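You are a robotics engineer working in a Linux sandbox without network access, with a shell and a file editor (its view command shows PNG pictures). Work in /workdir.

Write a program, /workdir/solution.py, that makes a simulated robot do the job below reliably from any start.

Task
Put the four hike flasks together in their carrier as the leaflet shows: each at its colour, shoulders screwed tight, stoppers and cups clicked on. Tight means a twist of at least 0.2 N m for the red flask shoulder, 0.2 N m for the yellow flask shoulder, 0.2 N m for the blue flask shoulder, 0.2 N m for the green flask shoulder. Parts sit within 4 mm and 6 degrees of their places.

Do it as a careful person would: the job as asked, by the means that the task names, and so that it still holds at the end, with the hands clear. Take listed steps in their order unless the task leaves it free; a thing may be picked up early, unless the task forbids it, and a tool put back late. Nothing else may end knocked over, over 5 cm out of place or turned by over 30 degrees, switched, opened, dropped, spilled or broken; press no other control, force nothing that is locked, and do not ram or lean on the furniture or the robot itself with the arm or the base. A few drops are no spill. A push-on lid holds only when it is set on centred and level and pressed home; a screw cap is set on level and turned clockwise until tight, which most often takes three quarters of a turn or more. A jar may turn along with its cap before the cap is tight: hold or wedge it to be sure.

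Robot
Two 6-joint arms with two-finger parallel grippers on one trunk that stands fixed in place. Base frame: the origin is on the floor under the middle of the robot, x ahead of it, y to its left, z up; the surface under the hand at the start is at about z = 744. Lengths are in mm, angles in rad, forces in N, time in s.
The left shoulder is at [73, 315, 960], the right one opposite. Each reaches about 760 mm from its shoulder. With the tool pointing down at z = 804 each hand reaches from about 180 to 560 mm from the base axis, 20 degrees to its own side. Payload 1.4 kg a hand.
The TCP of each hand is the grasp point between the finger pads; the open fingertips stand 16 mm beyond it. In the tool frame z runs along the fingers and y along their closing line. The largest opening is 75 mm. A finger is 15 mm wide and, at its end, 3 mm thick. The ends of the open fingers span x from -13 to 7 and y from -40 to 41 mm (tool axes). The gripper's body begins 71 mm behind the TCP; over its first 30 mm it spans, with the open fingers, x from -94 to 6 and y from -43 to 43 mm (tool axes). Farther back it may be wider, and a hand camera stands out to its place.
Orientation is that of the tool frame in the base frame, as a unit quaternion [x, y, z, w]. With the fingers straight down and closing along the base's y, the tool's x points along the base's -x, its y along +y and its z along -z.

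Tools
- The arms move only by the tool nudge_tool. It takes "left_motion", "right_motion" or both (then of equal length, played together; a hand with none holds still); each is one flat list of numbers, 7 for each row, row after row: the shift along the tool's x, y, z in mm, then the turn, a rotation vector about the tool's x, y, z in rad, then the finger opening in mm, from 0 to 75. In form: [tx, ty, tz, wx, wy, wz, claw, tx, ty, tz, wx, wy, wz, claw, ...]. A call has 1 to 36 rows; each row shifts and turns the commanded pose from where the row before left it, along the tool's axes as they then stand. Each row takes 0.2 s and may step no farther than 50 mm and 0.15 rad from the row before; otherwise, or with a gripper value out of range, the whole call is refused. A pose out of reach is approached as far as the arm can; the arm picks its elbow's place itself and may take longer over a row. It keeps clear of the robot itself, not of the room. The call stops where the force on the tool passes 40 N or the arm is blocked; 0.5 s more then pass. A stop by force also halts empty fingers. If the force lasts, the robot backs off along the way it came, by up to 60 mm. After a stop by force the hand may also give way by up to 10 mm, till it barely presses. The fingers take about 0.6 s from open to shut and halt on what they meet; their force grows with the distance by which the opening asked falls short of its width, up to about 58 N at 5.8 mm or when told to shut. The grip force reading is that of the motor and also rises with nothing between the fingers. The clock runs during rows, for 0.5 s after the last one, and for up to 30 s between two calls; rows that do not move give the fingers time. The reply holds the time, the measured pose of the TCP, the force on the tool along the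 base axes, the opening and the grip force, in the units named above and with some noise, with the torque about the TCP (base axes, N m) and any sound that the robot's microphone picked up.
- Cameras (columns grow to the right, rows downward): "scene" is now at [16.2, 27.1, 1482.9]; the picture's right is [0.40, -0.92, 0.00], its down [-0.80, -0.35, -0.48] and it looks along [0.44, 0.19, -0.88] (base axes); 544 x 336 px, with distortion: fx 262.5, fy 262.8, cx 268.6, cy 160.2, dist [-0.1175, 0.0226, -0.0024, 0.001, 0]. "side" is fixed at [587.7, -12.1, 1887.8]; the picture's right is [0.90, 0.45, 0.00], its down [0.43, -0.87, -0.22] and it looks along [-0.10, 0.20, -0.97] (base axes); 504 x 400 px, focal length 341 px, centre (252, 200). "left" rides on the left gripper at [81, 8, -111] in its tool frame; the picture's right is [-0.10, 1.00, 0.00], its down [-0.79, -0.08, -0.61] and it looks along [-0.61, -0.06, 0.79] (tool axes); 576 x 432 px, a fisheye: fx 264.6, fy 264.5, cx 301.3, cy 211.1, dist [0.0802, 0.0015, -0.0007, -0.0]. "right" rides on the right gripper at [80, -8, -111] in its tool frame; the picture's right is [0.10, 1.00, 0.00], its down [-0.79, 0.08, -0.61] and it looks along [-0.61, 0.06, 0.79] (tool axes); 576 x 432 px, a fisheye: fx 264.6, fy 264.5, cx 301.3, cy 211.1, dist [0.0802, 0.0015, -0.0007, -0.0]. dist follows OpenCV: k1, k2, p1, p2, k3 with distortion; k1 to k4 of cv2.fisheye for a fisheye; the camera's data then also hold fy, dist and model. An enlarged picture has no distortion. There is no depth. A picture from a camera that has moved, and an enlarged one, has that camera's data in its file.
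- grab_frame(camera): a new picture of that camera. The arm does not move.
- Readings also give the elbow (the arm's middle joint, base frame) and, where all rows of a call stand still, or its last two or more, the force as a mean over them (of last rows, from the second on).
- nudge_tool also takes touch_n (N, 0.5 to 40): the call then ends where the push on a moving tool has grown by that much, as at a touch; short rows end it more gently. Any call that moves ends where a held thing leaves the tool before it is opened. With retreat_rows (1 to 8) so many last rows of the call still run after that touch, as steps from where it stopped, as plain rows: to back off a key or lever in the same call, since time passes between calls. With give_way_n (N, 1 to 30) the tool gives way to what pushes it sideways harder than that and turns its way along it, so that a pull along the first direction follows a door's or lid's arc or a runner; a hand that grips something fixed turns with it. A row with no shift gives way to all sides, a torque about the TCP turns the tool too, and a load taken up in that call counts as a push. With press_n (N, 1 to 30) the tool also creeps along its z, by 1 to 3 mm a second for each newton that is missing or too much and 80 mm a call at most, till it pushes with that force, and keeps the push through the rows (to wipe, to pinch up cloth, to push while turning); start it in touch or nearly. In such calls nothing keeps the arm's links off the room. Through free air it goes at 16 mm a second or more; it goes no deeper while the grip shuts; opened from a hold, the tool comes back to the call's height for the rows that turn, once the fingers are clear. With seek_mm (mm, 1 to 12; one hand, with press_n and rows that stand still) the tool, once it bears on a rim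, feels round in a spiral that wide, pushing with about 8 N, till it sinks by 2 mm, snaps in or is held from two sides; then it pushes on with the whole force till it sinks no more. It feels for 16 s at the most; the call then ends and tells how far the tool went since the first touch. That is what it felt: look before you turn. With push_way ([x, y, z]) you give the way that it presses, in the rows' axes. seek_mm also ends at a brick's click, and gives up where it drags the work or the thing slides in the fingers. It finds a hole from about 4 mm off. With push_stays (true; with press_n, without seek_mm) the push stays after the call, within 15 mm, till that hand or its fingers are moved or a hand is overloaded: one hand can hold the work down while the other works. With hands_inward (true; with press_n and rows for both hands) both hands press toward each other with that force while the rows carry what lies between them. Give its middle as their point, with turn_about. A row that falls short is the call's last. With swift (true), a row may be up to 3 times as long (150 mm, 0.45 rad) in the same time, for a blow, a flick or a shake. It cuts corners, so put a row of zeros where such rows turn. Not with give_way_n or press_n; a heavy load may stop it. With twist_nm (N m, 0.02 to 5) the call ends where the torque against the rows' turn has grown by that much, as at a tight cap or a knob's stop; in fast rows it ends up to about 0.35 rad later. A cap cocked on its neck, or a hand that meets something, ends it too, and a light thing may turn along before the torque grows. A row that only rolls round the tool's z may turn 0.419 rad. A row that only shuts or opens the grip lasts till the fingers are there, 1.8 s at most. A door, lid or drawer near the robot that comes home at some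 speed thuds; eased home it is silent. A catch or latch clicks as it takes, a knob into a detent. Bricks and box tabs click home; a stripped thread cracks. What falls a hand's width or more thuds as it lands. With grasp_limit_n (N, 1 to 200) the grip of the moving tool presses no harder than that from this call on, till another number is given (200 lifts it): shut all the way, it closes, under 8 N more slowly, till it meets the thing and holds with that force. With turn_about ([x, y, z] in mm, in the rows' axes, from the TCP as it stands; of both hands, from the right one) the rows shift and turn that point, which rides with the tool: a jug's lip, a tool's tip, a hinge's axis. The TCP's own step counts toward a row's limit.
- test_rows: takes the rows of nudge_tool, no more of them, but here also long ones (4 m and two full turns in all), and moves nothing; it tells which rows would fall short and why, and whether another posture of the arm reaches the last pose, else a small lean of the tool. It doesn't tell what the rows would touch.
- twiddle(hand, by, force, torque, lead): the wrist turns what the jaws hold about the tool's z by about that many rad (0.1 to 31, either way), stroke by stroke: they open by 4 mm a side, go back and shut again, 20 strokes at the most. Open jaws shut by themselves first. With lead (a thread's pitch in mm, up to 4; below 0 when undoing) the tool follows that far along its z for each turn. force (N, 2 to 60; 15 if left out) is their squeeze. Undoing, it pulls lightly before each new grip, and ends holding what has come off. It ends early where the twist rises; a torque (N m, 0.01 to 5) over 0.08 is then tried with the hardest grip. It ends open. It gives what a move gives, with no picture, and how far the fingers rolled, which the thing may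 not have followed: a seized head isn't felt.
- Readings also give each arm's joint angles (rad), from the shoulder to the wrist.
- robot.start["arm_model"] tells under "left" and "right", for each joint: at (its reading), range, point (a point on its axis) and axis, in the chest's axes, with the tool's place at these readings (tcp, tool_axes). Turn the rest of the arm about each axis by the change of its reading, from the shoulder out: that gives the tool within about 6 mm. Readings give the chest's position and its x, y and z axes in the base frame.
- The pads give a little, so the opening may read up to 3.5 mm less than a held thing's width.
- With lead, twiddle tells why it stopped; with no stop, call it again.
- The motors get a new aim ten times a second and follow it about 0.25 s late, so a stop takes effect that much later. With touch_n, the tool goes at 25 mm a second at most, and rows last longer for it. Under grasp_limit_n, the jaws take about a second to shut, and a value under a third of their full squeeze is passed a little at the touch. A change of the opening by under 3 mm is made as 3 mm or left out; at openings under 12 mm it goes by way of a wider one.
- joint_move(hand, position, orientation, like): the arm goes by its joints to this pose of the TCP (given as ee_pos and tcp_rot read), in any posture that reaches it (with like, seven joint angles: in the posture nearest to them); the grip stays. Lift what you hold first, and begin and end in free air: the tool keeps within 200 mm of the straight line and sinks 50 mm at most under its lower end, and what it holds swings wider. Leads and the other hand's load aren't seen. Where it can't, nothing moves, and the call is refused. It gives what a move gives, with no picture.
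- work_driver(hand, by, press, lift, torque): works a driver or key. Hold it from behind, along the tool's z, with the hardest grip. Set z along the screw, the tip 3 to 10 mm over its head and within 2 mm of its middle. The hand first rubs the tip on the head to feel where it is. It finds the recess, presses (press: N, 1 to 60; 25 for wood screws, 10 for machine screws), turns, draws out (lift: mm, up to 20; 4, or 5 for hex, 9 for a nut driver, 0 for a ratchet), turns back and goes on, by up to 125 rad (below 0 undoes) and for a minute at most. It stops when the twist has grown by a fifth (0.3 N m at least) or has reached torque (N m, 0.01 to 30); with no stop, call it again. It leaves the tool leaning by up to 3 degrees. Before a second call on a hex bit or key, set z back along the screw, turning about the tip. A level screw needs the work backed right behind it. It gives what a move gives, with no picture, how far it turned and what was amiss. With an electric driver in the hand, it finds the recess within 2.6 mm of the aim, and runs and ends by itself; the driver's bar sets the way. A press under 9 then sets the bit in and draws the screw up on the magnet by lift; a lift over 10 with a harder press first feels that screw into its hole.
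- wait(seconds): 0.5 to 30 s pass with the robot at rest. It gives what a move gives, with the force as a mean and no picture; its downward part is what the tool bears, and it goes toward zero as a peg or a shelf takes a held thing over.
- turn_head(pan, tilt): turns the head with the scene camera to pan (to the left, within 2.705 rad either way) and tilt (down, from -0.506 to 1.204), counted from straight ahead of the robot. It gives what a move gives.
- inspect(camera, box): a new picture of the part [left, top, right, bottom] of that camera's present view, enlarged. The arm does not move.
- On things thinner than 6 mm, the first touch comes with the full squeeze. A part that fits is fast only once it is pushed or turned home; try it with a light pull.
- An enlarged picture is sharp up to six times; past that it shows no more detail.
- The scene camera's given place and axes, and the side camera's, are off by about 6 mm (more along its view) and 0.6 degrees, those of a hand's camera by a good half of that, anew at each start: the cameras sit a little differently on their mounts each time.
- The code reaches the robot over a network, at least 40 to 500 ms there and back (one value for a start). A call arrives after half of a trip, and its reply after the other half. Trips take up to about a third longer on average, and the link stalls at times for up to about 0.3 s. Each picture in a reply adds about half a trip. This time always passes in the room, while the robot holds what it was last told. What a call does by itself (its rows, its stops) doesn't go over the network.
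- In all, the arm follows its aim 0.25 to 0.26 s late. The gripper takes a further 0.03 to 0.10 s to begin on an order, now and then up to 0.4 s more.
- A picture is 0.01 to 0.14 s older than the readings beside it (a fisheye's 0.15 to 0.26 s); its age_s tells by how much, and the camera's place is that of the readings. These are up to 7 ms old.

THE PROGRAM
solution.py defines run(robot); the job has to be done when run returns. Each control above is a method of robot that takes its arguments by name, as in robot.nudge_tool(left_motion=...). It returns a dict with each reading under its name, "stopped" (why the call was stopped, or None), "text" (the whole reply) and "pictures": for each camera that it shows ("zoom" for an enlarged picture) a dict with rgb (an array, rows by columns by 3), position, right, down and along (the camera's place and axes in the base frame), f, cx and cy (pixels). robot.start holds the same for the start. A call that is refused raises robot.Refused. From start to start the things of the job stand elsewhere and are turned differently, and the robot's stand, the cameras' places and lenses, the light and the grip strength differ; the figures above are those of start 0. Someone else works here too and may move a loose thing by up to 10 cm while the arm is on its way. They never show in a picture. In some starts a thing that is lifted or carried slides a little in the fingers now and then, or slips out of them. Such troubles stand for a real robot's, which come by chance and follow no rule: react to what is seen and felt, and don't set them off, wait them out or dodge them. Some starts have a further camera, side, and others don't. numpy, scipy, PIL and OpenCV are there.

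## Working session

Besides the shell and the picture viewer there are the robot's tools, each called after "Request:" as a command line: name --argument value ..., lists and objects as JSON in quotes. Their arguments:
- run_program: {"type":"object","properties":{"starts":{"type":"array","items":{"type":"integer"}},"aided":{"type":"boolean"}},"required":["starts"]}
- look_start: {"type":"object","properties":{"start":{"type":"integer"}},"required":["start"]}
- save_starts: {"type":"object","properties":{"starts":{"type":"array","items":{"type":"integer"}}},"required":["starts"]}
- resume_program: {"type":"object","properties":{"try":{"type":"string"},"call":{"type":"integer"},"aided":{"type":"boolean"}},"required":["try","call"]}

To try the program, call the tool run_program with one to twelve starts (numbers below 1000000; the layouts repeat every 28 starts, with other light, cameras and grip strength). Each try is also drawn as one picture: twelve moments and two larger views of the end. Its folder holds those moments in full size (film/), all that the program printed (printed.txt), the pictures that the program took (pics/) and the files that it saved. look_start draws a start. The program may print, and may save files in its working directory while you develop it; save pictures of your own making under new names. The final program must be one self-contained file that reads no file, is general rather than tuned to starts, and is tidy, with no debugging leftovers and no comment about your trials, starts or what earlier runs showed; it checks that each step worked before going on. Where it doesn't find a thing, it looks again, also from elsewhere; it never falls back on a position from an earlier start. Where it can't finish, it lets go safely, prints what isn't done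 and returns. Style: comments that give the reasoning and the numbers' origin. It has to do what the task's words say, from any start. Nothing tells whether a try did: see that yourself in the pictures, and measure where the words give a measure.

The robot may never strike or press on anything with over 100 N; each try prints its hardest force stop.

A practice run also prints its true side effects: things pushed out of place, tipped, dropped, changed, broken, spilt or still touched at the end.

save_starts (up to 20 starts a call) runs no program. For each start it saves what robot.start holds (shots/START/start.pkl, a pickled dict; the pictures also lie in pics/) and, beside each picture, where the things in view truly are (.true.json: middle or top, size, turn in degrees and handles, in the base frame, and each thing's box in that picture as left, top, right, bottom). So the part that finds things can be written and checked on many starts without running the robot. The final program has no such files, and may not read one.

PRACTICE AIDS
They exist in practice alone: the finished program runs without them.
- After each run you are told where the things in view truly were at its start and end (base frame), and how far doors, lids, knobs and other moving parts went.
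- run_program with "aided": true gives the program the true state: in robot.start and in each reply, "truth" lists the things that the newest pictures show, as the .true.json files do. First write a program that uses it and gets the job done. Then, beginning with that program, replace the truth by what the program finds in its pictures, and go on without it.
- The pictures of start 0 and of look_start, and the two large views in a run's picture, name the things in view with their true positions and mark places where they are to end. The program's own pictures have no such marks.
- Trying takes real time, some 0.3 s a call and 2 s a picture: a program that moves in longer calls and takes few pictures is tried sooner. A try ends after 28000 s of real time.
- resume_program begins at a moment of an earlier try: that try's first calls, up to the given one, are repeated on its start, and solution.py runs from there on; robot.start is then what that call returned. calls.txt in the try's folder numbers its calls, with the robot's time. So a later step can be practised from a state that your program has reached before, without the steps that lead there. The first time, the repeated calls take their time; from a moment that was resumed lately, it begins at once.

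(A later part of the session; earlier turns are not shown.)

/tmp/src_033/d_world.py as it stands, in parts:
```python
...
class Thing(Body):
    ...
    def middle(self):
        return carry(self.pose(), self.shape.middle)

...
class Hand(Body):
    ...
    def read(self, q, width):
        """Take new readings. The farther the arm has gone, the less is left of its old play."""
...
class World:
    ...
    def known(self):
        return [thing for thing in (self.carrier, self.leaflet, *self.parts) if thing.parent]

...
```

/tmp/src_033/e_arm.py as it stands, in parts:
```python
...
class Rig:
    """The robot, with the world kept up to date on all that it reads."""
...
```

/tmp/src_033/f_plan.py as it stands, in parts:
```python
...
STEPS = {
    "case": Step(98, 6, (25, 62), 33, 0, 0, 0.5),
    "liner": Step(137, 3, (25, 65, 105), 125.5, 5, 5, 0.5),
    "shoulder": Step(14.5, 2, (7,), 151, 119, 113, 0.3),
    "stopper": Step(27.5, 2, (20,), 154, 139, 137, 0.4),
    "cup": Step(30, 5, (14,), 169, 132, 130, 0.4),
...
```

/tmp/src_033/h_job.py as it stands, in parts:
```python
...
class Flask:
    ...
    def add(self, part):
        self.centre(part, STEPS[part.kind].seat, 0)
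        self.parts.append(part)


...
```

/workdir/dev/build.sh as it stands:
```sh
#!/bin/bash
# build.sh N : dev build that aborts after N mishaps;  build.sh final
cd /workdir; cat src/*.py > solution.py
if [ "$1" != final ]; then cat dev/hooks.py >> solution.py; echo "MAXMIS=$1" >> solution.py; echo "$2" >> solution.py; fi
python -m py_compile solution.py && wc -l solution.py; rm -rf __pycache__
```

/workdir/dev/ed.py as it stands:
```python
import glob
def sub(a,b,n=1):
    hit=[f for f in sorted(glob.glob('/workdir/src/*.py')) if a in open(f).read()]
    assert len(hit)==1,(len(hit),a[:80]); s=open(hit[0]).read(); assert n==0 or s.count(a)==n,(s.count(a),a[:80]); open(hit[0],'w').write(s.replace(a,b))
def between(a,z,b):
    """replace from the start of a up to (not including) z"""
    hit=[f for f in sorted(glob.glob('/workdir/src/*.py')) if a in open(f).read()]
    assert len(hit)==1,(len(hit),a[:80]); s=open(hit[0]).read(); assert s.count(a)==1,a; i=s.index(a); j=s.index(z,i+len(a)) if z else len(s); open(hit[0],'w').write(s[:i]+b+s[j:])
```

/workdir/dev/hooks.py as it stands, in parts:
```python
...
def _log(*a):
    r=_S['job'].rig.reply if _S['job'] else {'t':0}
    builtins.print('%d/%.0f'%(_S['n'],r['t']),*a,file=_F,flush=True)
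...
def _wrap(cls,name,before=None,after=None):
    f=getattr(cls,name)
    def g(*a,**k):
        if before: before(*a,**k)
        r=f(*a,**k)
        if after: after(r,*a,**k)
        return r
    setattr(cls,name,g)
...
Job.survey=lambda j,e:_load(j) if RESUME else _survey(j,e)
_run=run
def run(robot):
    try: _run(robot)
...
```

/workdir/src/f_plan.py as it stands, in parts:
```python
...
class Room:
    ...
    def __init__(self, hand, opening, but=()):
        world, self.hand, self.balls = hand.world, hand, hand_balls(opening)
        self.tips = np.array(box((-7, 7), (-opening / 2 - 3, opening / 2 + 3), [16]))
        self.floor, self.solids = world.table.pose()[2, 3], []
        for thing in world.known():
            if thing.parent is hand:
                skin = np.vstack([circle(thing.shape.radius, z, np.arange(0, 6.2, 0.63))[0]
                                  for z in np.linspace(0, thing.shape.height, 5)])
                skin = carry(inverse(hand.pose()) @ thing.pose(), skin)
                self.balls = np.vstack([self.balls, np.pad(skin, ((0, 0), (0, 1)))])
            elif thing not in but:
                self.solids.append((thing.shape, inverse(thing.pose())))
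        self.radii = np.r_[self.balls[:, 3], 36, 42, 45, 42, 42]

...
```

Request:
run_program --starts '[1,13,5,6,8,9,2,29,41,31,32,35]' --aided true

```text
start 1: the program ran to its end; ended at 672 s after 303 calls; force stops 0; side effects: none; picture: runs/033_start1/film.png
truly, at the start (base frame, mm): flask carrier middle [565.0, 193.0, 752.0], turned -86.0 degrees; red flask case middle [468.0, 427.0, 794.0], turned -49.0 degrees; flask liner middle [649.0, -17.0, 805.0], turned -17.0 degrees; yellow flask case middle [592.0, 478.0, 794.0], turned -169.0 degrees; flask liner middle [512.0, -311.0, 805.0], turned -67.0 degrees; blue flask case middle [442.0, 631.0, 794.0], turned 83.0 degrees; flask liner middle [679.0, -133.0, 805.0], turned -70.0 degrees; green flask case middle [672.0, 293.0, 794.0], turned 161.0 degrees; flask liner middle [540.0, -53.0, 805.0], turned -32.0 degrees; red flask shoulder middle [319.0, 510.0, 752.0], turned -36.0 degrees; flask stopper middle [559.0, 399.0, 747.0], turned 124.0 degrees; red flask cup middle [552.0, -221.0, 755.0], turned -83.0 degrees; yellow flask shoulder middle [391.0, 196.0, 752.0], turned 16.0 degrees; flask stopper middle [469.0, 248.0, 747.0], turned -86.0 degrees; yellow flask cup middle [433.0, -103.0, 755.0], turned 42.0 degrees; blue flask shoulder middle [426.0, 517.0, 752.0], turned -166.0 degrees
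truly, at the end (base frame, mm): flask carrier middle [565.0, 193.0, 752.0], turned -86.0 degrees; red flask case middle [401.0, 415.0, 794.0], turned -50.0 degrees; flask liner middle [649.0, -17.0, 805.0], turned -17.0 degrees; yellow flask case middle [592.0, 478.0, 794.0], turned -169.0 degrees; flask liner middle [512.0, -311.0, 805.0], turned -67.0 degrees; blue flask case middle [442.0, 631.0, 794.0], turned 83.0 degrees; flask liner middle [679.0, -133.0, 805.0], turned -70.0 degrees; green flask case middle [672.0, 293.0, 794.0], turned 161.0 degrees; flask liner middle [540.0, -53.0, 805.0], turned -32.0 degrees; red flask shoulder middle [319.0, 510.0, 752.0], turned -36.0 degrees; flask stopper middle [559.0, 399.0, 747.0], turned 124.0 degrees; red flask cup middle [552.0, -221.0, 755.0], turned -83.0 degrees; yellow flask shoulder middle [391.0, 196.0, 752.0], turned 16.0 degrees; flask stopper middle [469.0, 248.0, 747.0], turned -86.0 degrees; yellow flask cup middle [433.0, -103.0, 755.0], turned 42.0 degrees; blue flask shoulder middle [426.0, 517.0, 752.0], turned -166.0 degrees
[0, 0, 0, 0] mishaps 7 real 1158

start 13: the program ran to its end; ended at 578 s after 303 calls; force stops 0; side effects: none; picture: runs/033_start13/film.png
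truly, at the start (base frame, mm): flask carrier middle [559.0, 249.0, 755.0], turned 100.0 degrees; red flask case middle [481.0, 648.0, 798.0], turned 83.0 degrees; flask liner middle [590.0, -17.0, 808.0], turned -83.0 degrees; yellow flask case middle [432.0, 508.0, 798.0], turned -86.0 degrees; flask liner middle [523.0, 8.0, 808.0], turned -170.0 degrees; blue flask case middle [654.0, 709.0, 798.0], turned 53.0 degrees; flask liner middle [575.0, -240.0, 808.0], turned 28.0 degrees; green flask case middle [374.0, 714.0, 798.0], turned 161.0 degrees; flask liner middle [579.0, -145.0, 808.0], turned 167.0 degrees; red flask shoulder middle [328.0, 520.0, 755.0], turned -54.0 degrees; flask stopper middle [381.0, 386.0, 750.0], turned -125.0 degrees; red flask cup middle [489.0, -148.0, 759.0], turned 86.0 degrees; yellow flask shoulder middle [306.0, 319.0, 755.0], turned 77.0 degrees; flask stopper middle [394.0, 277.0, 750.0], turned -155.0 degrees; yellow flask cup middle [398.0, -45.0, 759.0], turned 125.0 degrees; blue flask shoulder middle [306.0, 620.0, 755.0], turned -99.0 degrees
truly, at the end (base frame, mm): flask carrier middle [559.0, 249.0, 755.0], turned 100.0 degrees; red flask case middle [481.0, 648.0, 798.0], turned 83.0 degrees; flask liner middle [590.0, -17.0, 808.0], turned -83.0 degrees; yellow flask case middle [418.0, 470.0, 798.0], turned -74.0 degrees; flask liner middle [523.0, 8.0, 808.0], turned -170.0 degrees; blue flask case middle [654.0, 709.0, 798.0], turned 53.0 degrees; flask liner middle [575.0, -240.0, 808.0], turned 28.0 degrees; green flask case middle [374.0, 714.0, 798.0], turned 161.0 degrees; flask liner middle [579.0, -145.0, 808.0], turned 167.0 degrees; red flask shoulder middle [328.0, 520.0, 755.0], turned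 -54.0 degrees; flask stopper middle [381.0, 386.0, 750.0], turned -125.0 degrees; red flask cup middle [489.0, -148.0, 759.0], turned 86.0 degrees; yellow flask shoulder middle [306.0, 319.0, 755.0], turned 77.0 degrees; flask stopper middle [394.0, 277.0, 750.0], turned -155.0 degrees; yellow flask cup middle [398.0, -45.0, 759.0], turned 125.0 degrees; blue flask shoulder middle [306.0, 620.0, 755.0], turned -99.0 degrees
[0, 0, 0, 0] mishaps 7 real 1176

start 5: the program ran to its end; ended at 605 s after 316 calls; force stops 0; side effects: none; picture: runs/033_start5/film.png
truly, at the start (base frame, mm): flask carrier middle [587.0, 303.0, 759.0], turned 72.0 degrees; red flask case middle [470.0, 572.0, 801.0], turned -8.0 degrees; flask liner middle [516.0, -152.0, 812.0], turned 174.0 degrees; yellow flask case middle [614.0, 540.0, 801.0], turned -147.0 degrees; flask liner middle [477.0, 7.0, 812.0], turned -3.0 degrees; blue flask case middle [568.0, 652.0, 801.0], turned 88.0 degrees; flask liner middle [444.0, -76.0, 812.0], turned -176.0 degrees; green flask case middle [527.0, 790.0, 801.0], turned -39.0 degrees; flask liner middle [697.0, -3.0, 812.0], turned 15.0 degrees; red flask shoulder middle [356.0, 546.0, 759.0], turned -27.0 degrees; flask stopper middle [437.0, 368.0, 754.0], turned -90.0 degrees; red flask cup middle [388.0, -162.0, 762.0], turned -114.0 degrees; yellow flask shoulder middle [366.0, 314.0, 759.0], turned 102.0 degrees; flask stopper middle [434.0, 311.0, 754.0], turned -81.0 degrees; yellow flask cup middle [358.0, -5.0, 762.0], turned -57.0 degrees; blue flask shoulder middle [373.0, 679.0, 759.0], turned -126.0 degrees
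truly, at the end (base frame, mm): flask carrier middle [587.0, 303.0, 759.0], turned 72.0 degrees; red flask case middle [505.0, 422.0, 801.0], turned -23.0 degrees; flask liner middle [516.0, -152.0, 812.0], turned 174.0 degrees; yellow flask case middle [614.0, 540.0, 801.0], turned -147.0 degrees; flask liner middle [477.0, 7.0, 812.0], turned -3.0 degrees; blue flask case middle [568.0, 652.0, 801.0], turned 88.0 degrees; flask liner middle [444.0, -76.0, 812.0], turned -176.0 degrees; green flask case middle [527.0, 790.0, 801.0], turned -39.0 degrees; flask liner middle [697.0, -3.0, 812.0], turned 15.0 degrees; red flask shoulder middle [356.0, 546.0, 759.0], turned -27.0 degrees; flask stopper middle [437.0, 368.0, 754.0], turned -90.0 degrees; red flask cup middle [388.0, -162.0, 762.0], turned -114.0 degrees; yellow flask shoulder middle [366.0, 314.0, 759.0], turned 102.0 degrees; flask stopper middle [434.0, 311.0, 754.0], turned -81.0 degrees; yellow flask cup middle [358.0, -5.0, 762.0], turned -57.0 degrees; blue flask shoulder middle [373.0, 679.0, 759.0], turned -126.0 degrees
[0, 0, 0, 0] mishaps 7 real 1227

start 6: the program ran to its end; ended at 581 s after 306 calls; force stops 0; side effects: none; picture: runs/033_start6/film.png
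truly, at the start (base frame, mm): flask carrier middle [584.0, 264.0, 755.0], turned -90.0 degrees; red flask case middle [419.0, 478.0, 798.0], turned -66.0 degrees; flask liner middle [658.0, -65.0, 808.0], turned 76.0 degrees; yellow flask case middle [529.0, 529.0, 798.0], turned -1.0 degrees; flask liner middle [490.0, -57.0, 808.0], turned 123.0 degrees; blue flask case middle [652.0, 573.0, 798.0], turned 136.0 degrees; flask liner middle [584.0, -149.0, 808.0], turned -18.0 degrees; green flask case middle [417.0, 634.0, 798.0], turned 94.0 degrees; flask liner middle [432.0, -164.0, 808.0], turned 97.0 degrees; red flask shoulder middle [326.0, 528.0, 755.0], turned 18.0 degrees; flask stopper middle [475.0, 361.0, 750.0], turned -76.0 degrees; red flask cup middle [330.0, -126.0, 759.0], turned -107.0 degrees; yellow flask shoulder middle [360.0, 333.0, 755.0], turned 159.0 degrees; flask stopper middle [485.0, 286.0, 750.0], turned 10.0 degrees; yellow flask cup middle [448.0, 33.0, 759.0], turned -69.0 degrees; blue flask shoulder middle [273.0, 669.0, 755.0], turned 143.0 degrees
truly, at the end (base frame, mm): flask carrier middle [584.0, 264.0, 755.0], turned -90.0 degrees; red flask case middle [442.0, 452.0, 798.0], turned -79.0 degrees; flask liner middle [658.0, -65.0, 808.0], turned 76.0 degrees; yellow flask case middle [529.0, 529.0, 798.0], turned -1.0 degrees; flask liner middle [490.0, -57.0, 808.0], turned 123.0 degrees; blue flask case middle [652.0, 573.0, 798.0], turned 136.0 degrees; flask liner middle [584.0, -149.0, 808.0], turned -18.0 degrees; green flask case middle [417.0, 634.0, 798.0], turned 94.0 degrees; flask liner middle [432.0, -164.0, 808.0], turned 97.0 degrees; red flask shoulder middle [326.0, 528.0, 755.0], turned 18.0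 degrees; flask stopper middle [475.0, 361.0, 750.0], turned -76.0 degrees; red flask cup middle [330.0, -126.0, 759.0], turned -107.0 degrees; yellow flask shoulder middle [360.0, 333.0, 755.0], turned 159.0 degrees; flask stopper middle [485.0, 286.0, 750.0], turned 10.0 degrees; yellow flask cup middle [448.0, 33.0, 759.0], turned -69.0 degrees; blue flask shoulder middle [273.0, 669.0, 755.0], turned 143.0 degrees
[0, 0, 0, 0] mishaps 7 real 1140

start 8: the program ran to its end; ended at 616 s after 299 calls; force stops 0; side effects: none; picture: runs/033_start8/film.png
truly, at the start (base frame, mm): flask carrier middle [501.0, 144.0, 766.0], turned -94.0 degrees; red flask case middle [562.0, 397.0, 809.0], turned -58.0 degrees; flask liner middle [625.0, -232.0, 819.0], turned 104.0 degrees; yellow flask case middle [518.0, 546.0, 809.0], turned -94.0 degrees; flask liner middle [546.0, -152.0, 819.0], turned -131.0 degrees; blue flask case middle [678.0, 410.0, 809.0], turned -76.0 degrees; flask liner middle [614.0, 17.0, 819.0], turned 12.0 degrees; green flask case middle [622.0, 238.0, 809.0], turned 134.0 degrees; flask liner middle [510.0, -293.0, 819.0], turned 37.0 degrees; red flask shoulder middle [339.0, 423.0, 766.0], turned 148.0 degrees; flask stopper middle [411.0, 280.0, 761.0], turned -109.0 degrees; red flask cup middle [369.0, -252.0, 770.0], turned -55.0 degrees; yellow flask shoulder middle [298.0, 198.0, 766.0], turned -112.0 degrees; flask stopper middle [397.0, 214.0, 761.0], turned -81.0 degrees; yellow flask cup middle [436.0, -123.0, 770.0], turned 75.0 degrees; blue flask shoulder middle [359.0, 618.0, 766.0], turned -50.0 degrees
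truly, at the end (base frame, mm): flask carrier middle [501.0, 144.0, 766.0], turned -94.0 degrees; red flask case middle [411.0, 384.0, 809.0], turned -56.0 degrees; flask liner middle [625.0, -232.0, 819.0], turned 104.0 degrees; yellow flask case middle [518.0, 546.0, 809.0], turned -94.0 degrees; flask liner middle [546.0, -152.0, 819.0], turned -131.0 degrees; blue flask case middle [678.0, 410.0, 809.0], turned -76.0 degrees; flask liner middle [614.0, 17.0, 819.0], turned 12.0 degrees; green flask case middle [622.0, 238.0, 809.0], turned 134.0 degrees; flask liner middle [510.0, -293.0, 819.0], turned 37.0 degrees; red flask shoulder middle [339.0, 423.0, 766.0], turned 148.0 degrees; flask stopper middle [411.0, 280.0, 761.0], turned -109.0 degrees; red flask cup middle [369.0, -252.0, 770.0], turned -55.0 degrees; yellow flask shoulder middle [298.0, 198.0, 766.0], turned -112.0 degrees; flask stopper middle [397.0, 214.0, 761.0], turned -81.0 degrees; yellow flask cup middle [436.0, -123.0, 770.0], turned 75.0 degrees; blue flask shoulder middle [359.0, 618.0, 766.0], turned -50.0 degrees
[0, 0, 0, 0] mishaps 7 real 1081

start 9: the program ran to its end; ended at 595 s after 298 calls; force stops 0; side effects: none; picture: runs/033_start9/film.png
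truly, at the start (base frame, mm): flask carrier middle [557.0, 277.0, 769.0], turned -87.0 degrees; red flask case middle [474.0, 515.0, 811.0], turned -17.0 degrees; flask liner middle [543.0, -13.0, 822.0], turned -114.0 degrees; yellow flask case middle [672.0, 317.0, 811.0], turned 98.0 degrees; flask liner middle [518.0, -193.0, 822.0], turned 14.0 degrees; blue flask case middle [602.0, 789.0, 811.0], turned -73.0 degrees; flask liner middle [595.0, -107.0, 822.0], turned 30.0 degrees; green flask case middle [658.0, 586.0, 811.0], turned 176.0 degrees; flask liner middle [697.0, -11.0, 822.0], turned -17.0 degrees; red flask shoulder middle [375.0, 554.0, 769.0], turned -103.0 degrees; flask stopper middle [437.0, 421.0, 764.0], turned -81.0 degrees; red flask cup middle [407.0, -104.0, 772.0], turned -101.0 degrees; yellow flask shoulder middle [331.0, 359.0, 769.0], turned 3.0 degrees; flask stopper middle [424.0, 347.0, 764.0], turned -94.0 degrees; yellow flask cup middle [421.0, -16.0, 772.0], turned -79.0 degrees; blue flask shoulder middle [314.0, 661.0, 769.0], turned -97.0 degrees
truly, at the end (base frame, mm): flask carrier middle [557.0, 277.0, 769.0], turned -87.0 degrees; red flask case middle [396.0, 163.0, 811.0], turned -7.0 degrees; flask liner middle [543.0, -13.0, 822.0], turned -114.0 degrees; yellow flask case middle [672.0, 317.0, 811.0], turned 98.0 degrees; flask liner middle [518.0, -193.0, 822.0], turned 14.0 degrees; blue flask case middle [602.0, 789.0, 811.0], turned -73.0 degrees; flask liner middle [595.0, -107.0, 822.0], turned 30.0 degrees; green flask case middle [658.0, 586.0, 811.0], turned 176.0 degrees; flask liner middle [697.0, -11.0, 822.0], turned -17.0 degrees; red flask shoulder middle [375.0, 554.0, 769.0], turned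 -103.0 degrees; flask stopper middle [437.0, 421.0, 764.0], turned -81.0 degrees; red flask cup middle [407.0, -104.0, 772.0], turned -101.0 degrees; yellow flask shoulder middle [331.0, 359.0, 769.0], turned 3.0 degrees; flask stopper middle [424.0, 347.0, 764.0], turned -94.0 degrees; yellow flask cup middle [421.0, -16.0, 772.0], turned -79.0 degrees; blue flask shoulder middle [314.0, 661.0, 769.0], turned -97.0 degrees
[0, 0, 0, 0] mishaps 7 real 1182

start 2: the program ran to its end; ended at 765 s after 335 calls; force stops 0; side effects: none; picture: runs/033_start2/film.png
truly, at the start (base frame, mm): flask carrier middle [557.0, 217.0, 767.0], turned -95.0 degrees; red flask case middle [529.0, 473.0, 809.0], turned -173.0 degrees; flask liner middle [434.0, -285.0, 820.0], turned 62.0 degrees; yellow flask case middle [689.0, 380.0, 809.0], turned -173.0 degrees; flask liner middle [675.0, -194.0, 820.0], turned -131.0 degrees; blue flask case middle [722.0, 535.0, 809.0], turned -7.0 degrees; flask liner middle [678.0, -102.0, 820.0], turned -148.0 degrees; green flask case middle [509.0, 587.0, 809.0], turned -143.0 degrees; flask liner middle [680.0, 57.0, 820.0], turned -153.0 degrees; red flask shoulder middle [383.0, 551.0, 767.0], turned -107.0 degrees; flask stopper middle [462.0, 351.0, 762.0], turned -102.0 degrees; red flask cup middle [328.0, -98.0, 770.0], turned 106.0 degrees; yellow flask shoulder middle [360.0, 300.0, 767.0], turned 146.0 degrees; flask stopper middle [448.0, 298.0, 762.0], turned -74.0 degrees; yellow flask cup middle [456.0, -39.0, 770.0], turned -129.0 degrees; blue flask shoulder middle [528.0, 726.0, 767.0], turned 138.0 degrees
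truly, at the end (base frame, mm): flask carrier middle [557.0, 217.0, 767.0], turned -95.0 degrees; red flask case middle [371.0, -14.0, 809.0], turned 105.0 degrees; flask liner middle [434.0, -285.0, 820.0], turned 62.0 degrees; yellow flask case middle [689.0, 380.0, 809.0], turned -173.0 degrees; flask liner middle [675.0, -194.0, 820.0], turned -131.0 degrees; blue flask case middle [722.0, 535.0, 809.0], turned -7.0 degrees; flask liner middle [678.0, -102.0, 820.0], turned -148.0 degrees; green flask case middle [509.0, 587.0, 809.0], turned -143.0 degrees; flask liner middle [680.0, 57.0, 820.0], turned -153.0 degrees; red flask shoulder middle [383.0, 551.0, 767.0], turned -107.0 degrees; flask stopper middle [462.0, 351.0, 762.0], turned -102.0 degrees; red flask cup middle [328.0, -98.0, 770.0], turned 106.0 degrees; yellow flask shoulder middle [360.0, 300.0, 767.0], turned 146.0 degrees; flask stopper middle [448.0, 298.0, 762.0], turned -74.0 degrees; yellow flask cup middle [456.0, -39.0, 770.0], turned -129.0 degrees; blue flask shoulder middle [528.0, 726.0, 767.0], turned 138.0 degrees
[0, 0, 0, 0] mishaps 7 real 1315

start 29: the program ran to its end; ended at 528 s after 291 calls; force stops 0; side effects: none; picture: runs/033_start29/film.png
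truly, at the start (base frame, mm): flask carrier middle [565.0, 193.0, 762.0], turned -86.0 degrees; red flask case middle [468.0, 427.0, 804.0], turned -49.0 degrees; flask liner middle [649.0, -16.0, 815.0], turned -17.0 degrees; yellow flask case middle [592.0, 478.0, 804.0], turned -169.0 degrees; flask liner middle [512.0, -311.0, 815.0], turned -67.0 degrees; blue flask case middle [442.0, 631.0, 804.0], turned 83.0 degrees; flask liner middle [679.0, -132.0, 815.0], turned -70.0 degrees; green flask case middle [672.0, 293.0, 804.0], turned 161.0 degrees; flask liner middle [540.0, -53.0, 815.0], turned -32.0 degrees; red flask shoulder middle [318.0, 510.0, 762.0], turned -36.0 degrees; flask stopper middle [559.0, 399.0, 757.0], turned 124.0 degrees; red flask cup middle [552.0, -221.0, 765.0], turned -83.0 degrees; yellow flask shoulder middle [391.0, 196.0, 762.0], turned 16.0 degrees; flask stopper middle [468.0, 248.0, 757.0], turned -86.0 degrees; yellow flask cup middle [433.0, -103.0, 765.0], turned 42.0 degrees; blue flask shoulder middle [426.0, 518.0, 762.0], turned -166.0 degrees
truly, at the end (base frame, mm): flask carrier middle [565.0, 193.0, 762.0], turned -86.0 degrees; red flask case middle [421.0, 407.0, 804.0], turned -43.0 degrees; flask liner middle [649.0, -16.0, 815.0], turned -17.0 degrees; yellow flask case middle [592.0, 478.0, 804.0], turned -169.0 degrees; flask liner middle [512.0, -311.0, 815.0], turned -67.0 degrees; blue flask case middle [442.0, 631.0, 804.0], turned 83.0 degrees; flask liner middle [679.0, -132.0, 815.0], turned -70.0 degrees; green flask case middle [672.0, 293.0, 804.0], turned 161.0 degrees; flask liner middle [540.0, -53.0, 815.0], turned -32.0 degrees; red flask shoulder middle [318.0, 510.0, 762.0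], turned -36.0 degrees; flask stopper middle [559.0, 399.0, 757.0], turned 124.0 degrees; red flask cup middle [552.0, -221.0, 765.0], turned -83.0 degrees; yellow flask shoulder middle [391.0, 196.0, 762.0], turned 16.0 degrees; flask stopper middle [468.0, 248.0, 757.0], turned -86.0 degrees; yellow flask cup middle [433.0, -103.0, 765.0], turned 42.0 degrees; blue flask shoulder middle [426.0, 518.0, 762.0], turned -166.0 degrees
[0, 0, 0, 0] mishaps 7 real 1014

start 41: the program ran to its end; ended at 657 s after 304 calls; force stops 0; side effects: none; picture: runs/033_start41/film.png
truly, at the start (base frame, mm): flask carrier middle [559.0, 249.0, 758.0], turned 100.0 degrees; red flask case middle [481.0, 648.0, 800.0], turned 83.0 degrees; flask liner middle [590.0, -17.0, 811.0], turned -83.0 degrees; yellow flask case middle [432.0, 508.0, 800.0], turned -86.0 degrees; flask liner middle [523.0, 8.0, 811.0], turned -170.0 degrees; blue flask case middle [654.0, 709.0, 800.0], turned 53.0 degrees; flask liner middle [575.0, -240.0, 811.0], turned 28.0 degrees; green flask case middle [374.0, 714.0, 800.0], turned 161.0 degrees; flask liner middle [579.0, -145.0, 811.0], turned 167.0 degrees; red flask shoulder middle [328.0, 520.0, 758.0], turned -54.0 degrees; flask stopper middle [381.0, 386.0, 753.0], turned -125.0 degrees; red flask cup middle [489.0, -148.0, 761.0], turned 86.0 degrees; yellow flask shoulder middle [306.0, 319.0, 758.0], turned 77.0 degrees; flask stopper middle [394.0, 277.0, 753.0], turned -155.0 degrees; yellow flask cup middle [398.0, -45.0, 761.0], turned 125.0 degrees; blue flask shoulder middle [306.0, 620.0, 758.0], turned -99.0 degrees
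truly, at the end (base frame, mm): flask carrier middle [559.0, 249.0, 758.0], turned 100.0 degrees; red flask case middle [481.0, 648.0, 800.0], turned 83.0 degrees; flask liner middle [590.0, -17.0, 811.0], turned -83.0 degrees; yellow flask case middle [403.0, 460.0, 801.0], turned -98.0 degrees; flask liner middle [523.0, 8.0, 811.0], turned -170.0 degrees; blue flask case middle [654.0, 709.0, 800.0], turned 53.0 degrees; flask liner middle [575.0, -240.0, 811.0], turned 28.0 degrees; green flask case middle [374.0, 714.0, 800.0], turned 161.0 degrees; flask liner middle [579.0, -145.0, 811.0], turned 167.0 degrees; red flask shoulder middle [328.0, 520.0, 758.0], turned -54.0 degrees; flask stopper middle [381.0, 386.0, 753.0], turned -125.0 degrees; red flask cup middle [489.0, -148.0, 761.0], turned 86.0 degrees; yellow flask shoulder middle [306.0, 319.0, 758.0], turned 77.0 degrees; flask stopper middle [394.0, 277.0, 753.0], turned -155.0 degrees; yellow flask cup middle [398.0, -45.0, 761.0], turned 125.0 degrees; blue flask shoulder middle [306.0, 620.0, 758.0], turned -99.0 degrees
[0, 0, 0, 0] mishaps 7 real 1194

start 31: the program ran to its end; ended at 663 s after 293 calls; force stops 0; side effects: none; picture: runs/033_start31/film.png
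truly, at the start (base frame, mm): flask carrier middle [477.0, 232.0, 751.0], turned -96.0 degrees; red flask case middle [462.0, 704.0, 794.0], turned -84.0 degrees; flask liner middle [596.0, 123.0, 804.0], turned -50.0 degrees; yellow flask case middle [606.0, 231.0, 794.0], turned -140.0 degrees; flask liner middle [517.0, -139.0, 804.0], turned -43.0 degrees; blue flask case middle [449.0, 574.0, 794.0], turned 100.0 degrees; flask liner middle [445.0, -41.0, 804.0], turned 139.0 degrees; green flask case middle [511.0, 452.0, 794.0], turned -122.0 degrees; flask liner middle [468.0, -243.0, 804.0], turned -54.0 degrees; red flask shoulder middle [354.0, 490.0, 751.0], turned -99.0 degrees; flask stopper middle [389.0, 333.0, 746.0], turned -89.0 degrees; red flask cup middle [295.0, -231.0, 755.0], turned 0.0 degrees; yellow flask shoulder middle [315.0, 302.0, 751.0], turned -166.0 degrees; flask stopper middle [307.0, 223.0, 746.0], turned -75.0 degrees; yellow flask cup middle [358.0, -88.0, 755.0], turned -93.0 degrees; blue flask shoulder middle [352.0, 588.0, 751.0], turned 4.0 degrees
truly, at the end (base frame, mm): flask carrier middle [477.0, 232.0, 751.0], turned -96.0 degrees; red flask case middle [462.0, 704.0, 794.0], turned -84.0 degrees; flask liner middle [596.0, 123.0, 804.0], turned -50.0 degrees; yellow flask case middle [606.0, 231.0, 794.0], turned -140.0 degrees; flask liner middle [517.0, -139.0, 804.0], turned -43.0 degrees; blue flask case middle [364.0, 395.0, 794.0], turned 72.0 degrees; flask liner middle [445.0, -41.0, 804.0], turned 139.0 degrees; green flask case middle [511.0, 452.0, 794.0], turned -122.0 degrees; flask liner middle [468.0, -243.0, 804.0], turned -54.0 degrees; red flask shoulder middle [354.0, 490.0, 751.0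], turned -99.0 degrees; flask stopper middle [389.0, 333.0, 746.0], turned -89.0 degrees; red flask cup middle [295.0, -231.0, 755.0], turned 0.0 degrees; yellow flask shoulder middle [315.0, 302.0, 751.0], turned -166.0 degrees; flask stopper middle [307.0, 223.0, 746.0], turned -75.0 degrees; yellow flask cup middle [358.0, -88.0, 755.0], turned -93.0 degrees; blue flask shoulder middle [352.0, 588.0, 751.0], turned 4.0 degrees
[0, 0, 0, 0] mishaps 7 real 1199

start 32: the program ran to its end; ended at 624 s after 299 calls; force stops 0; side effects: none; picture: runs/033_start32/film.png
truly, at the start (base frame, mm): flask carrier middle [538.0, 193.0, 750.0], turned -95.0 degrees; red flask case middle [391.0, 705.0, 793.0], turned 124.0 degrees; flask liner middle [633.0, 28.0, 803.0], turned 144.0 degrees; yellow flask case middle [656.0, 300.0, 793.0], turned 67.0 degrees; flask liner middle [493.0, -166.0, 803.0], turned 94.0 degrees; blue flask case middle [628.0, 645.0, 793.0], turned -108.0 degrees; flask liner middle [636.0, 120.0, 803.0], turned 32.0 degrees; green flask case middle [563.0, 456.0, 793.0], turned -93.0 degrees; flask liner middle [395.0, -84.0, 803.0], turned 83.0 degrees; red flask shoulder middle [365.0, 477.0, 750.0], turned -72.0 degrees; flask stopper middle [440.0, 288.0, 745.0], turned -71.0 degrees; red flask cup middle [321.0, -175.0, 754.0], turned -92.0 degrees; yellow flask shoulder middle [337.0, 241.0, 750.0], turned -77.0 degrees; flask stopper middle [449.0, 221.0, 745.0], turned 24.0 degrees; yellow flask cup middle [301.0, -82.0, 754.0], turned -65.0 degrees; blue flask shoulder middle [517.0, 599.0, 750.0], turned -112.0 degrees
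truly, at the end (base frame, mm): flask carrier middle [538.0, 193.0, 750.0], turned -95.0 degrees; red flask case middle [427.0, 376.0, 793.0], turned 82.0 degrees; flask liner middle [633.0, 28.0, 803.0], turned 144.0 degrees; yellow flask case middle [656.0, 300.0, 793.0], turned 67.0 degrees; flask liner middle [493.0, -166.0, 803.0], turned 94.0 degrees; blue flask case middle [628.0, 645.0, 793.0], turned -108.0 degrees; flask liner middle [636.0, 120.0, 803.0], turned 32.0 degrees; green flask case middle [563.0, 456.0, 793.0], turned -93.0 degrees; flask liner middle [395.0, -84.0, 803.0], turned 83.0 degrees; red flask shoulder middle [365.0, 477.0, 750.0], turned -72.0 degrees; flask stopper middle [440.0, 288.0, 745.0], turned -71.0 degrees; red flask cup middle [321.0, -175.0, 754.0], turned -92.0 degrees; yellow flask shoulder middle [337.0, 241.0, 750.0], turned -77.0 degrees; flask stopper middle [449.0, 221.0, 745.0], turned 24.0 degrees; yellow flask cup middle [301.0, -82.0, 754.0], turned -65.0 degrees; blue flask shoulder middle [517.0, 599.0, 750.0], turned -112.0 degrees
[0, 0, 0, 0] mishaps 7 real 1199

start 35: the program ran to its end; ended at 654 s after 308 calls; force stops 0; side effects: none; picture: runs/033_start35/film.png
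truly, at the start (base frame, mm): flask carrier middle [493.0, 217.0, 762.0], turned -73.0 degrees; red flask case middle [485.0, 675.0, 805.0], turned -114.0 degrees; flask liner middle [521.0, -142.0, 815.0], turned -121.0 degrees; yellow flask case middle [636.0, 503.0, 805.0], turned -18.0 degrees; flask liner middle [516.0, -8.0, 815.0], turned 175.0 degrees; blue flask case middle [231.0, 630.0, 805.0], turned 52.0 degrees; flask liner middle [612.0, -124.0, 815.0], turned 137.0 degrees; green flask case middle [337.0, 476.0, 805.0], turned -37.0 degrees; flask liner middle [422.0, -253.0, 815.0], turned -71.0 degrees; red flask shoulder middle [226.0, 446.0, 762.0], turned -164.0 degrees; flask stopper middle [321.0, 270.0, 757.0], turned -93.0 degrees; red flask cup middle [425.0, -171.0, 766.0], turned 1.0 degrees; yellow flask shoulder middle [336.0, 360.0, 762.0], turned 175.0 degrees; flask stopper middle [346.0, 197.0, 757.0], turned -102.0 degrees; yellow flask cup middle [233.0, 7.0, 766.0], turned -146.0 degrees; blue flask shoulder middle [189.0, 532.0, 762.0], turned -77.0 degrees
truly, at the end (base frame, mm): flask carrier middle [493.0, 217.0, 762.0], turned -73.0 degrees; red flask case middle [485.0, 675.0, 805.0], turned -114.0 degrees; flask liner middle [521.0, -142.0, 815.0], turned -121.0 degrees; yellow flask case middle [636.0, 503.0, 805.0], turned -18.0 degrees; flask liner middle [516.0, -8.0, 815.0], turned 175.0 degrees; blue flask case middle [410.0, 91.0, 805.0], turned -31.0 degrees; flask liner middle [612.0, -124.0, 815.0], turned 137.0 degrees; green flask case middle [337.0, 476.0, 805.0], turned -37.0 degrees; flask liner middle [422.0, -253.0, 815.0], turned -71.0 degrees; red flask shoulder middle [226.0, 446.0, 762.0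], turned -164.0 degrees; flask stopper middle [321.0, 270.0, 757.0], turned -93.0 degrees; red flask cup middle [425.0, -171.0, 766.0], turned 1.0 degrees; yellow flask shoulder middle [336.0, 360.0, 762.0], turned 175.0 degrees; flask stopper middle [346.0, 197.0, 757.0], turned -102.0 degrees; yellow flask cup middle [233.0, 7.0, 766.0], turned -146.0 degrees; blue flask shoulder middle [189.0, 532.0, 762.0], turned -77.0 degrees
[0, 0, 0, 0] mishaps 7 real 1252
```

```bash
cd /workdir && grep -vE "look|settle" runs/033_start1/log.txt | head -20 | cut -c1-200; grep -n "def carry_to" -A14 /tmp/src_032/h_job.py; grep -n "def holding" -A6 /tmp/src_032/f_plan.py
```

```text
43/118 MOVE red case -> red left tilt 0.5 cost 0.6 real 317
51/140   closed 59.1 pad in part [ 0.1  0.  97.8] red case est[470. 428. 795.] err[1.3 0.6 1.5] tilt 0.1/0
52/142 Mishap: the red case sits awkwardly in the fingers.
59/156   lined case TRUE rel well [-173.6   95.6    1.4] tilt 0
78/183 MOVE red case -> red left tilt 0.5 cost 0.5 real 418
87/216   closed 59.1 pad in part [-1.9 -0.7 96.7] red case est[401. 411. 795.] err[1.9 0.  1.3] tilt 0.1/0
88/219 Mishap: the red case sits awkwardly in the fingers.
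96/236   lined case TRUE rel well [-173.6   96.6    1.4] tilt 0
115/263 MOVE red case -> red left tilt 0.5 cost 0.5 real 536
124/297   closed 59.1 pad in part [ 0.   0.  98.5] red case est[401. 410. 795.] err[0.8 0.7 1.1] tilt 0.0/0
125/299 Mishap: the red case sits awkwardly in the fingers.
134/321   lined case TRUE rel well [-173.6   96.6    1.4] tilt 0
153/347 MOVE red case -> red left tilt 0.5 cost 0.5 real 668
161/377   closed 59.1 pad in part [ 0.7  0.3 97.6] red case est[402. 411. 795.] err[1.6 0.8 1.1] tilt 0.1/0
162/379 Mishap: the red case sits awkwardly in the fingers.
174/406   lined case TRUE rel well [-171.6   97.6    0.4] tilt 0
193/433 MOVE red case -> red left tilt 0.5 cost 0.5 real 801
201/463   closed 59.1 pad in part [ 1.6  0.6 98.4] red case est[400. 410. 795.] err[ 0.8 -0.7  0.8] tilt 0.0/0
202/465 Mishap: the red case sits awkwardly in the fingers.
209/479   lined case TRUE rel well [-172.6   97.6    2.4] tilt 0
149:    def carry_to(self, arm, part, flask, place, final):
150-        """Carry the held part to above the place. Gives the tool's pose for leaving it there."""
151-        grip, step = inverse(part.pose()) @ arm.hand.pose(), STEPS[part.kind]
152-        cost, tool = Planner([arm], part, flask).leaving(
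153-            arm, holding(np.eye(4), grip, np.eye(4)), place, final)
154-        if cost == np.inf:
155-            raise Mishap(f"the {part} sits awkwardly in the fingers")
156-        self.rig.travel(arm, shifted(tool, (ARRIVE + final * (step.mouth - step.seat)) * UP))
157-        part.doubt(IN_HAND * (1, 0, 1, 0, 1, 0))
158-        return tool
159-
160-    def let_go(self, arm, part):
161-        """Open the fingers and draw them back, evenly on both sides of the part."""
162-        arm.fingers(opening_for(part))
163-        tool, pose = arm.hand.pose(), part.pose()
30:def holding(place, grip, like):
31-    """The tool's pose for this grip on a round part at this place, heading like another pose."""
32-    heading = bearing(place[:3, :3].T @ like[:3, 1]) - bearing(grip[:3, 1])
33-    return place @ frame(about(2, heading)) @ grip
34-
35-
36-def lowest(shape, turn):
```

```bash
cd /workdir && diff /tmp/src_032/f_plan.py src/f_plan.py | sed -n 1,140p
```

```text
3,7c3,7
< # The leaflet's steps. The pads hold a part at the height grip, give or take the leeway, where
< # it has this width. Its foot meets the flask at the height mouth, comes to rest at rest and
< # ends at seat, all counted from the floor of the well. At about this tilt the hand sees both
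< # the part and its seat.
< Step = namedtuple("Step", "grip leeway width mouth rest seat tilt")
---
> # The leaflet's steps. The pads hold a part at the height grip, give or take the leeway; a fallen
> # one may also be taken at the spare heights. Its foot meets the flask at the height mouth, comes
> # to rest at rest and ends at seat, all counted from the floor of the well. At about this tilt
> # the hand sees both the part and its seat.
> Step = namedtuple("Step", "grip leeway spare mouth rest seat tilt")
9,13c9,13
<     "case": Step(98, 6, 59.5, 33, 0, 0, 0.5),
<     "liner": Step(137, 3, 31, 125.5, 5, 5, 0.5),
<     "shoulder": Step(14.5, 2, 59.7, 151, 119, 113, 0.3),
<     "stopper": Step(27.5, 2, 31.2, 154, 139, 137, 0.4),
<     "cup": Step(30, 5, 58.5, 169, 132, 130, 0.4),
---
>     "case": Step(98, 6, (25, 62), 33, 0, 0, 0.5),
>     "liner": Step(137, 3, (25, 65, 105), 125.5, 5, 5, 0.5),
>     "shoulder": Step(14.5, 2, (7,), 151, 119, 113, 0.3),
>     "stopper": Step(27.5, 2, (20,), 154, 139, 137, 0.4),
>     "cup": Step(30, 5, (14,), 169, 132, 130, 0.4),
17a18
> SPINS = np.array([frame(about(2, heading)) for heading in HEADINGS])
22c23
<     return min(STEPS[part.kind].width + 26, OPEN)
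---
>     return min(2 * part.shape.radius + 24, OPEN)
25c26
< def grip_at(part, tilt):
---
> def grip_at(height, tilt):
27c28,33
<     return tool_pose(STEPS[part.kind].grip * UP, 0, tilt) @ frame(place=-PAD)
---
>     return tool_pose(height * UP, 0, tilt) @ frame(place=-PAD)
> 
> 
> def pinched(tool, place):
>     """The point of a part's axis that is between the pads, in the part's axes."""
>     return carry(inverse(place) @ tool, PAD) * UP
36,38c42,44
< def lowest(shape, turn):
<     """How far a round shape reaches below its origin when it is turned like this."""
<     return -np.min(shape.profile @ (-np.linalg.norm(turn[:2, 2]), turn[2, 2]))
---
> def extent(shape, way):
>     """How far a round shape reaches from its origin in this direction of its own axes."""
>     return np.max(shape.profile @ (np.linalg.norm(way[:2]), way[2]))
44c50,54
<     return frame(turn, [*(-turn @ shape.middle)[:2], lowest(shape, turn)])
---
>     return frame(turn, [*(-turn @ shape.middle)[:2], extent(shape, -turn[2])])
> 
> 
> def stands(place):
>     return place[2, 2] > 0.97
48,50c58,61
<     """The tool drawn up and a little back, till the fingers are 22 mm over the part."""
<     top = place[2, 3] + lowest(shape, -place[:3, :3])
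<     return shifted(tool, [*(-25 * tool[:2, 2]), top + 30 - carry(tool, PAD)[2]])
---
>     """The tool drawn off the part, as nearly upward as its pads can slide, and a little back."""
>     way = unit(UP - tool[2, 1] * tool[:3, 1])
>     clear = (place[:3, 3] - carry(tool, PAD)) @ way + extent(shape, way @ place[:3, :3]) + 30
>     return shifted(tool, (clear + 25 * tool[:3, 2] @ way) * way - 25 * tool[:3, 2])
68a80
>         self.tips = np.array(box((-7, 7), (-opening / 2 - 3, opening / 2 + 3), [16]))
89a102,103
>         # Fingertips may come close to the table, as the soft arm makes a touch harmless.
>         gaps.append(centres[..., 2] - self.floor + 6 * (self.radii < 4))
91c105
<         gaps += [centres[..., 2] - self.floor, PLATE.distance(centres) - 15]
---
>         gaps.append(PLATE.distance(centres) - 15)
93a108,111
>     def lift(self, tool):
>         """How far a hand that leans has to be raised for its lower finger to clear the table."""
>         return max(self.floor + 1 - carry(tool, self.tips)[:, 2].min(), 0)
> 
96c114
<         for being near things, the joints' limits or a snag, and for a twisted wrist."""
---
>         for being near things, the joints' limits or a snag, and for a twisted or leaning hand."""
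98,99c116,119
<         for i, heading in enumerate(HEADINGS):
<             tool = place @ frame(about(2, heading)) @ grip
---
>         for i, tool in enumerate(place @ SPINS @ grip):
>             if tool[2, 2] > 0 or abs(tool[2, 1]) > 0.8 or self.lift(tool) > 7:
>                 continue
>             tool = shifted(tool, self.lift(tool) * UP)
101c121
<             if room > 0 and tool[2, 2] < 0 and abs(tool[2, 1]) < 0.3:
---
>             if room > 0:
106c126
<                                 + 10 * abs(tool[2, 1]))
---
>                                 + 12 * tool[2, 1] ** 2)
113c133
<         return costs
---
>         return np.where(costs < HOPELESS, costs, np.inf)
163c183
< Move = namedtuple("Move", "cost arm part grip tool place final")
---
> Move = namedtuple("Move", "cost arm part grip tool place final", defaults=[None] * 6)
172,173c192,193
<         self.seat = flask.place(self.step.seat)
<         self.seat_costs = {}
---
>         self.goals = [(flask.place(self.step.seat), 0)]  # places, with the cost from there on
>         self.known_costs = {}
184c204
<         cost += final * 15 * (np.arccos(-grip[2, 2]) - self.step.tilt) ** 2
---
>         cost += final * 15 * (np.arctan2(grip[0, 2], -grip[2, 2]) - self.step.tilt) ** 2
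189,190c209,211
<         upright = place[2, 2] > 0.9
<         moves = []
---
>         step, shape, moves = self.step, self.part.shape, []
>         grips = (box([step.grip], np.arange(0.1, 1.45, 0.1)) if stands(place)
>                  else box([step.grip, *step.spare], np.arange(-3.1, 3.15, 0.15)))
193,220c214,231
<             for tilt in np.arange(0.1, 1.45, 0.1) if upright else np.arange(-3.1, 3.15, 0.2):
<                 grip = grip_at(self.part, tilt)
<                 costs = room.costs(self.part.shape, place, grip, ARRIVE)
<                 gaps = self.part.shape.distance(carry(grip, room.balls[:, :3])) - room.balls[:, 3]
<                 if costs.min() < HOPELESS and gaps.min() > 4:
<                     tool = place @ frame(about(2, HEADINGS[costs.argmin()])) @ grip
<                     cost = costs.min() + 3 * (np.arccos(-tool[2, 2]) - self.step.tilt) ** 2
<                     moves.append(Move(cost, arm, self.part, grip, tool, None, False))
<         return sorted(moves, key=lambda move: move.cost)
< 
<     def direct(self, takings):
<         """The best of these takings, with the seat as its goal."""
```

```bash
cd /workdir && python - <<'E'
exec(open('dev/ed.py').read())
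sub('''        for thing in world.known():
            if thing.parent is hand:
''','''        for thing in world.known():
            if thing in but:
                continue
            if thing.parent is hand:
''')
sub('''            elif thing not in but:
                self.solids''','''            else:
                self.solids''')
E
grep -vE "look|settle" runs/032_start13/log.txt | sed -n 12,30p | cut -c1-260; sed -n 107,113p runs/032_start13/calls.txt | cut -c1-200; grep -vE "look|settle" runs/031_start1/log.txt | grep -B4 -A4 -m1 "left the\|no longer held\|thud" | cut -c1-260; sed -n 132,137p runs/031_start1/calls.txt | cut -c1-200
```

```text
93/231   inserted [ 0.8 -0.6] TRUE rel well [-1.3  0.6  1.4] tilt 1
97/237 end [ 0.1 -0.1] 0.88
97/237 DONE green case TRUE rel well [0.  0.  0.4] tilt 0
97/237 MOVE red case -> red left tilt 0.6 cost 1.8 real 609
107/262   closed 58.5 pad in part [ 0.2  0.2 97.3] red case est[482. 650. 799.] err[1.4 2.  1.2] tilt 0.1/0
110/269   TEXT nudge_tool ['stopped in row 10 (left hand): the held thing left the tool; the commanded pose is now the measured one'] [0.0, -0.8, -0.6] [-1.1, -0.3, 0.4]
110/269 Mishap: the left arm stopped in row 10 (left hand): the held thing left the tool; the commanded pose is now the measured one.
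126/288 MOVE blue case -> blue left tilt 1.1 cost 10.9 real 702
138/350   closed 58.3 pad in part [  0.4   0.2 100.1] blue case est[652. 706. 799.] err[-2.6 -0.8  0.7] tilt 0.0/0
150/375   lined case TRUE rel well [-0.2  0.3 44.4] tilt 1
153/390   push 4 [ 1.1 -2. ] TRUE rel well [-0.2 -0.7  0.4] tilt 0
153/390   inserted [ 1.1 -2. ] TRUE rel well [-0.2 -0.7  0.4] tilt 0
157/396 end [ 0.4 -0.5] 0.83
157/396 DONE blue case TRUE rel well [0.  0.  0.4] tilt 0
157/396 Mishap: none of the parts that are due can be found and reached.
171/413 Mishap: none of the parts that are due can be found and reached.
181/421 Mishap: none of the parts that are due can be found and reached.
191/428 Mishap: none of the parts that are due can be found and reached.
201/436 Mishap: none of the parts that are due can be found and reached.
107 262.2 s nudge_tool
108 264.3 s nudge_tool
109 265.5 s joint_move
110 268.8 s nudge_tool
111 274.4 s wait
112 275.3 s joint_move
113 277.0 s nudge_tool
121/333 end [ 0.3 -0.4] 0.95
121/333 DONE yellow case TRUE rel well [ 0.   0.  -0.6] tilt 0
121/333 MOVE green case -> green left tilt 0.6 cost 3.3 real 548
132/363   closed 58.1 pad in part [-0.7  0.3 96.4] green case est[671. 294. 795.] err[-1.5 -0.3  1.3] tilt 0.2/0
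135/369   TEXT nudge_tool ['stopped in row 7 (left hand): the held thing left the tool; the commanded pose is now the measured one']
135/369 Mishap: the left arm stopped in row 7 (left hand): the held thing left the tool; the commanded pose is now the measured one.
139/380   TEXT nudge_tool ["left hand out of reach, approached as far as the arm can: row 6 (row 6: the arm can't take that pose from this posture; short by 8.0 mm and 0.0 rad)"]
152/393 Mishap: none of the parts that are due can be found and reached.
162/422 Mishap: none of the parts that are due can be found and reached.
132 362.8 s nudge_tool
133 365.0 s nudge_tool
134 366.3 s joint_move
135 369.3 s nudge_tool
136 375.1 s wait
137 376.2 s joint_move
```

```bash
cd /workdir && python - <<'E'
s=open('dev/hooks.py').read()
s=s.replace('''_run=run
''','''def upto(kind):
    def b(j,k,e):
        if list(STEPS).index(k)>list(STEPS).index(kind): raise SystemError('enough')
    _wrap(Job,'fit_one',before=b)
def drops(**chance):
    "dev only: open the fingers in mid-travel"
    seen=set(); rnd=[]
    def arm_it(j,arm,part,flask,place,final):
        if not rnd: rnd.append(np.random.default_rng(int(abs(sum(j.rig.robot.start['left_ee_pos'])+7*sum(j.rig.robot.start['right_ee_pos']))*10)+SEED))
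        if part not in seen:
            seen.add(part)
            if rnd[0].random()<chance.get(part.kind,0): _S['drop']=(arm.side+'_motion',rnd[0].uniform(.25,.8))
    _wrap(Job,'carry_to',before=arm_it)
    f=Rig.call
    def call(rig,control,**k):
        d=_S.get('drop')
        if d and d[0] in k:
            _S['drop']=None; R=np.reshape(k[d[0]],(-1,7)); n=int(len(R)*d[1]); R=R[:n+2]; R[n:,6]=75; k[d[0]]=R.ravel().tolist()
            r=f(rig,control,**k); _log('  FORCED DROP',_S['part'],_S['part'].middle()); return dict(r,stopped='dropped it')
        return f(rig,control,**k)
    Rig.call=call
SEED=0
_run=run
''')
open('dev/hooks.py','w').write(s)
E
dev/build.sh 4 "upto('case')"
```

```text
2005 solution.py
```

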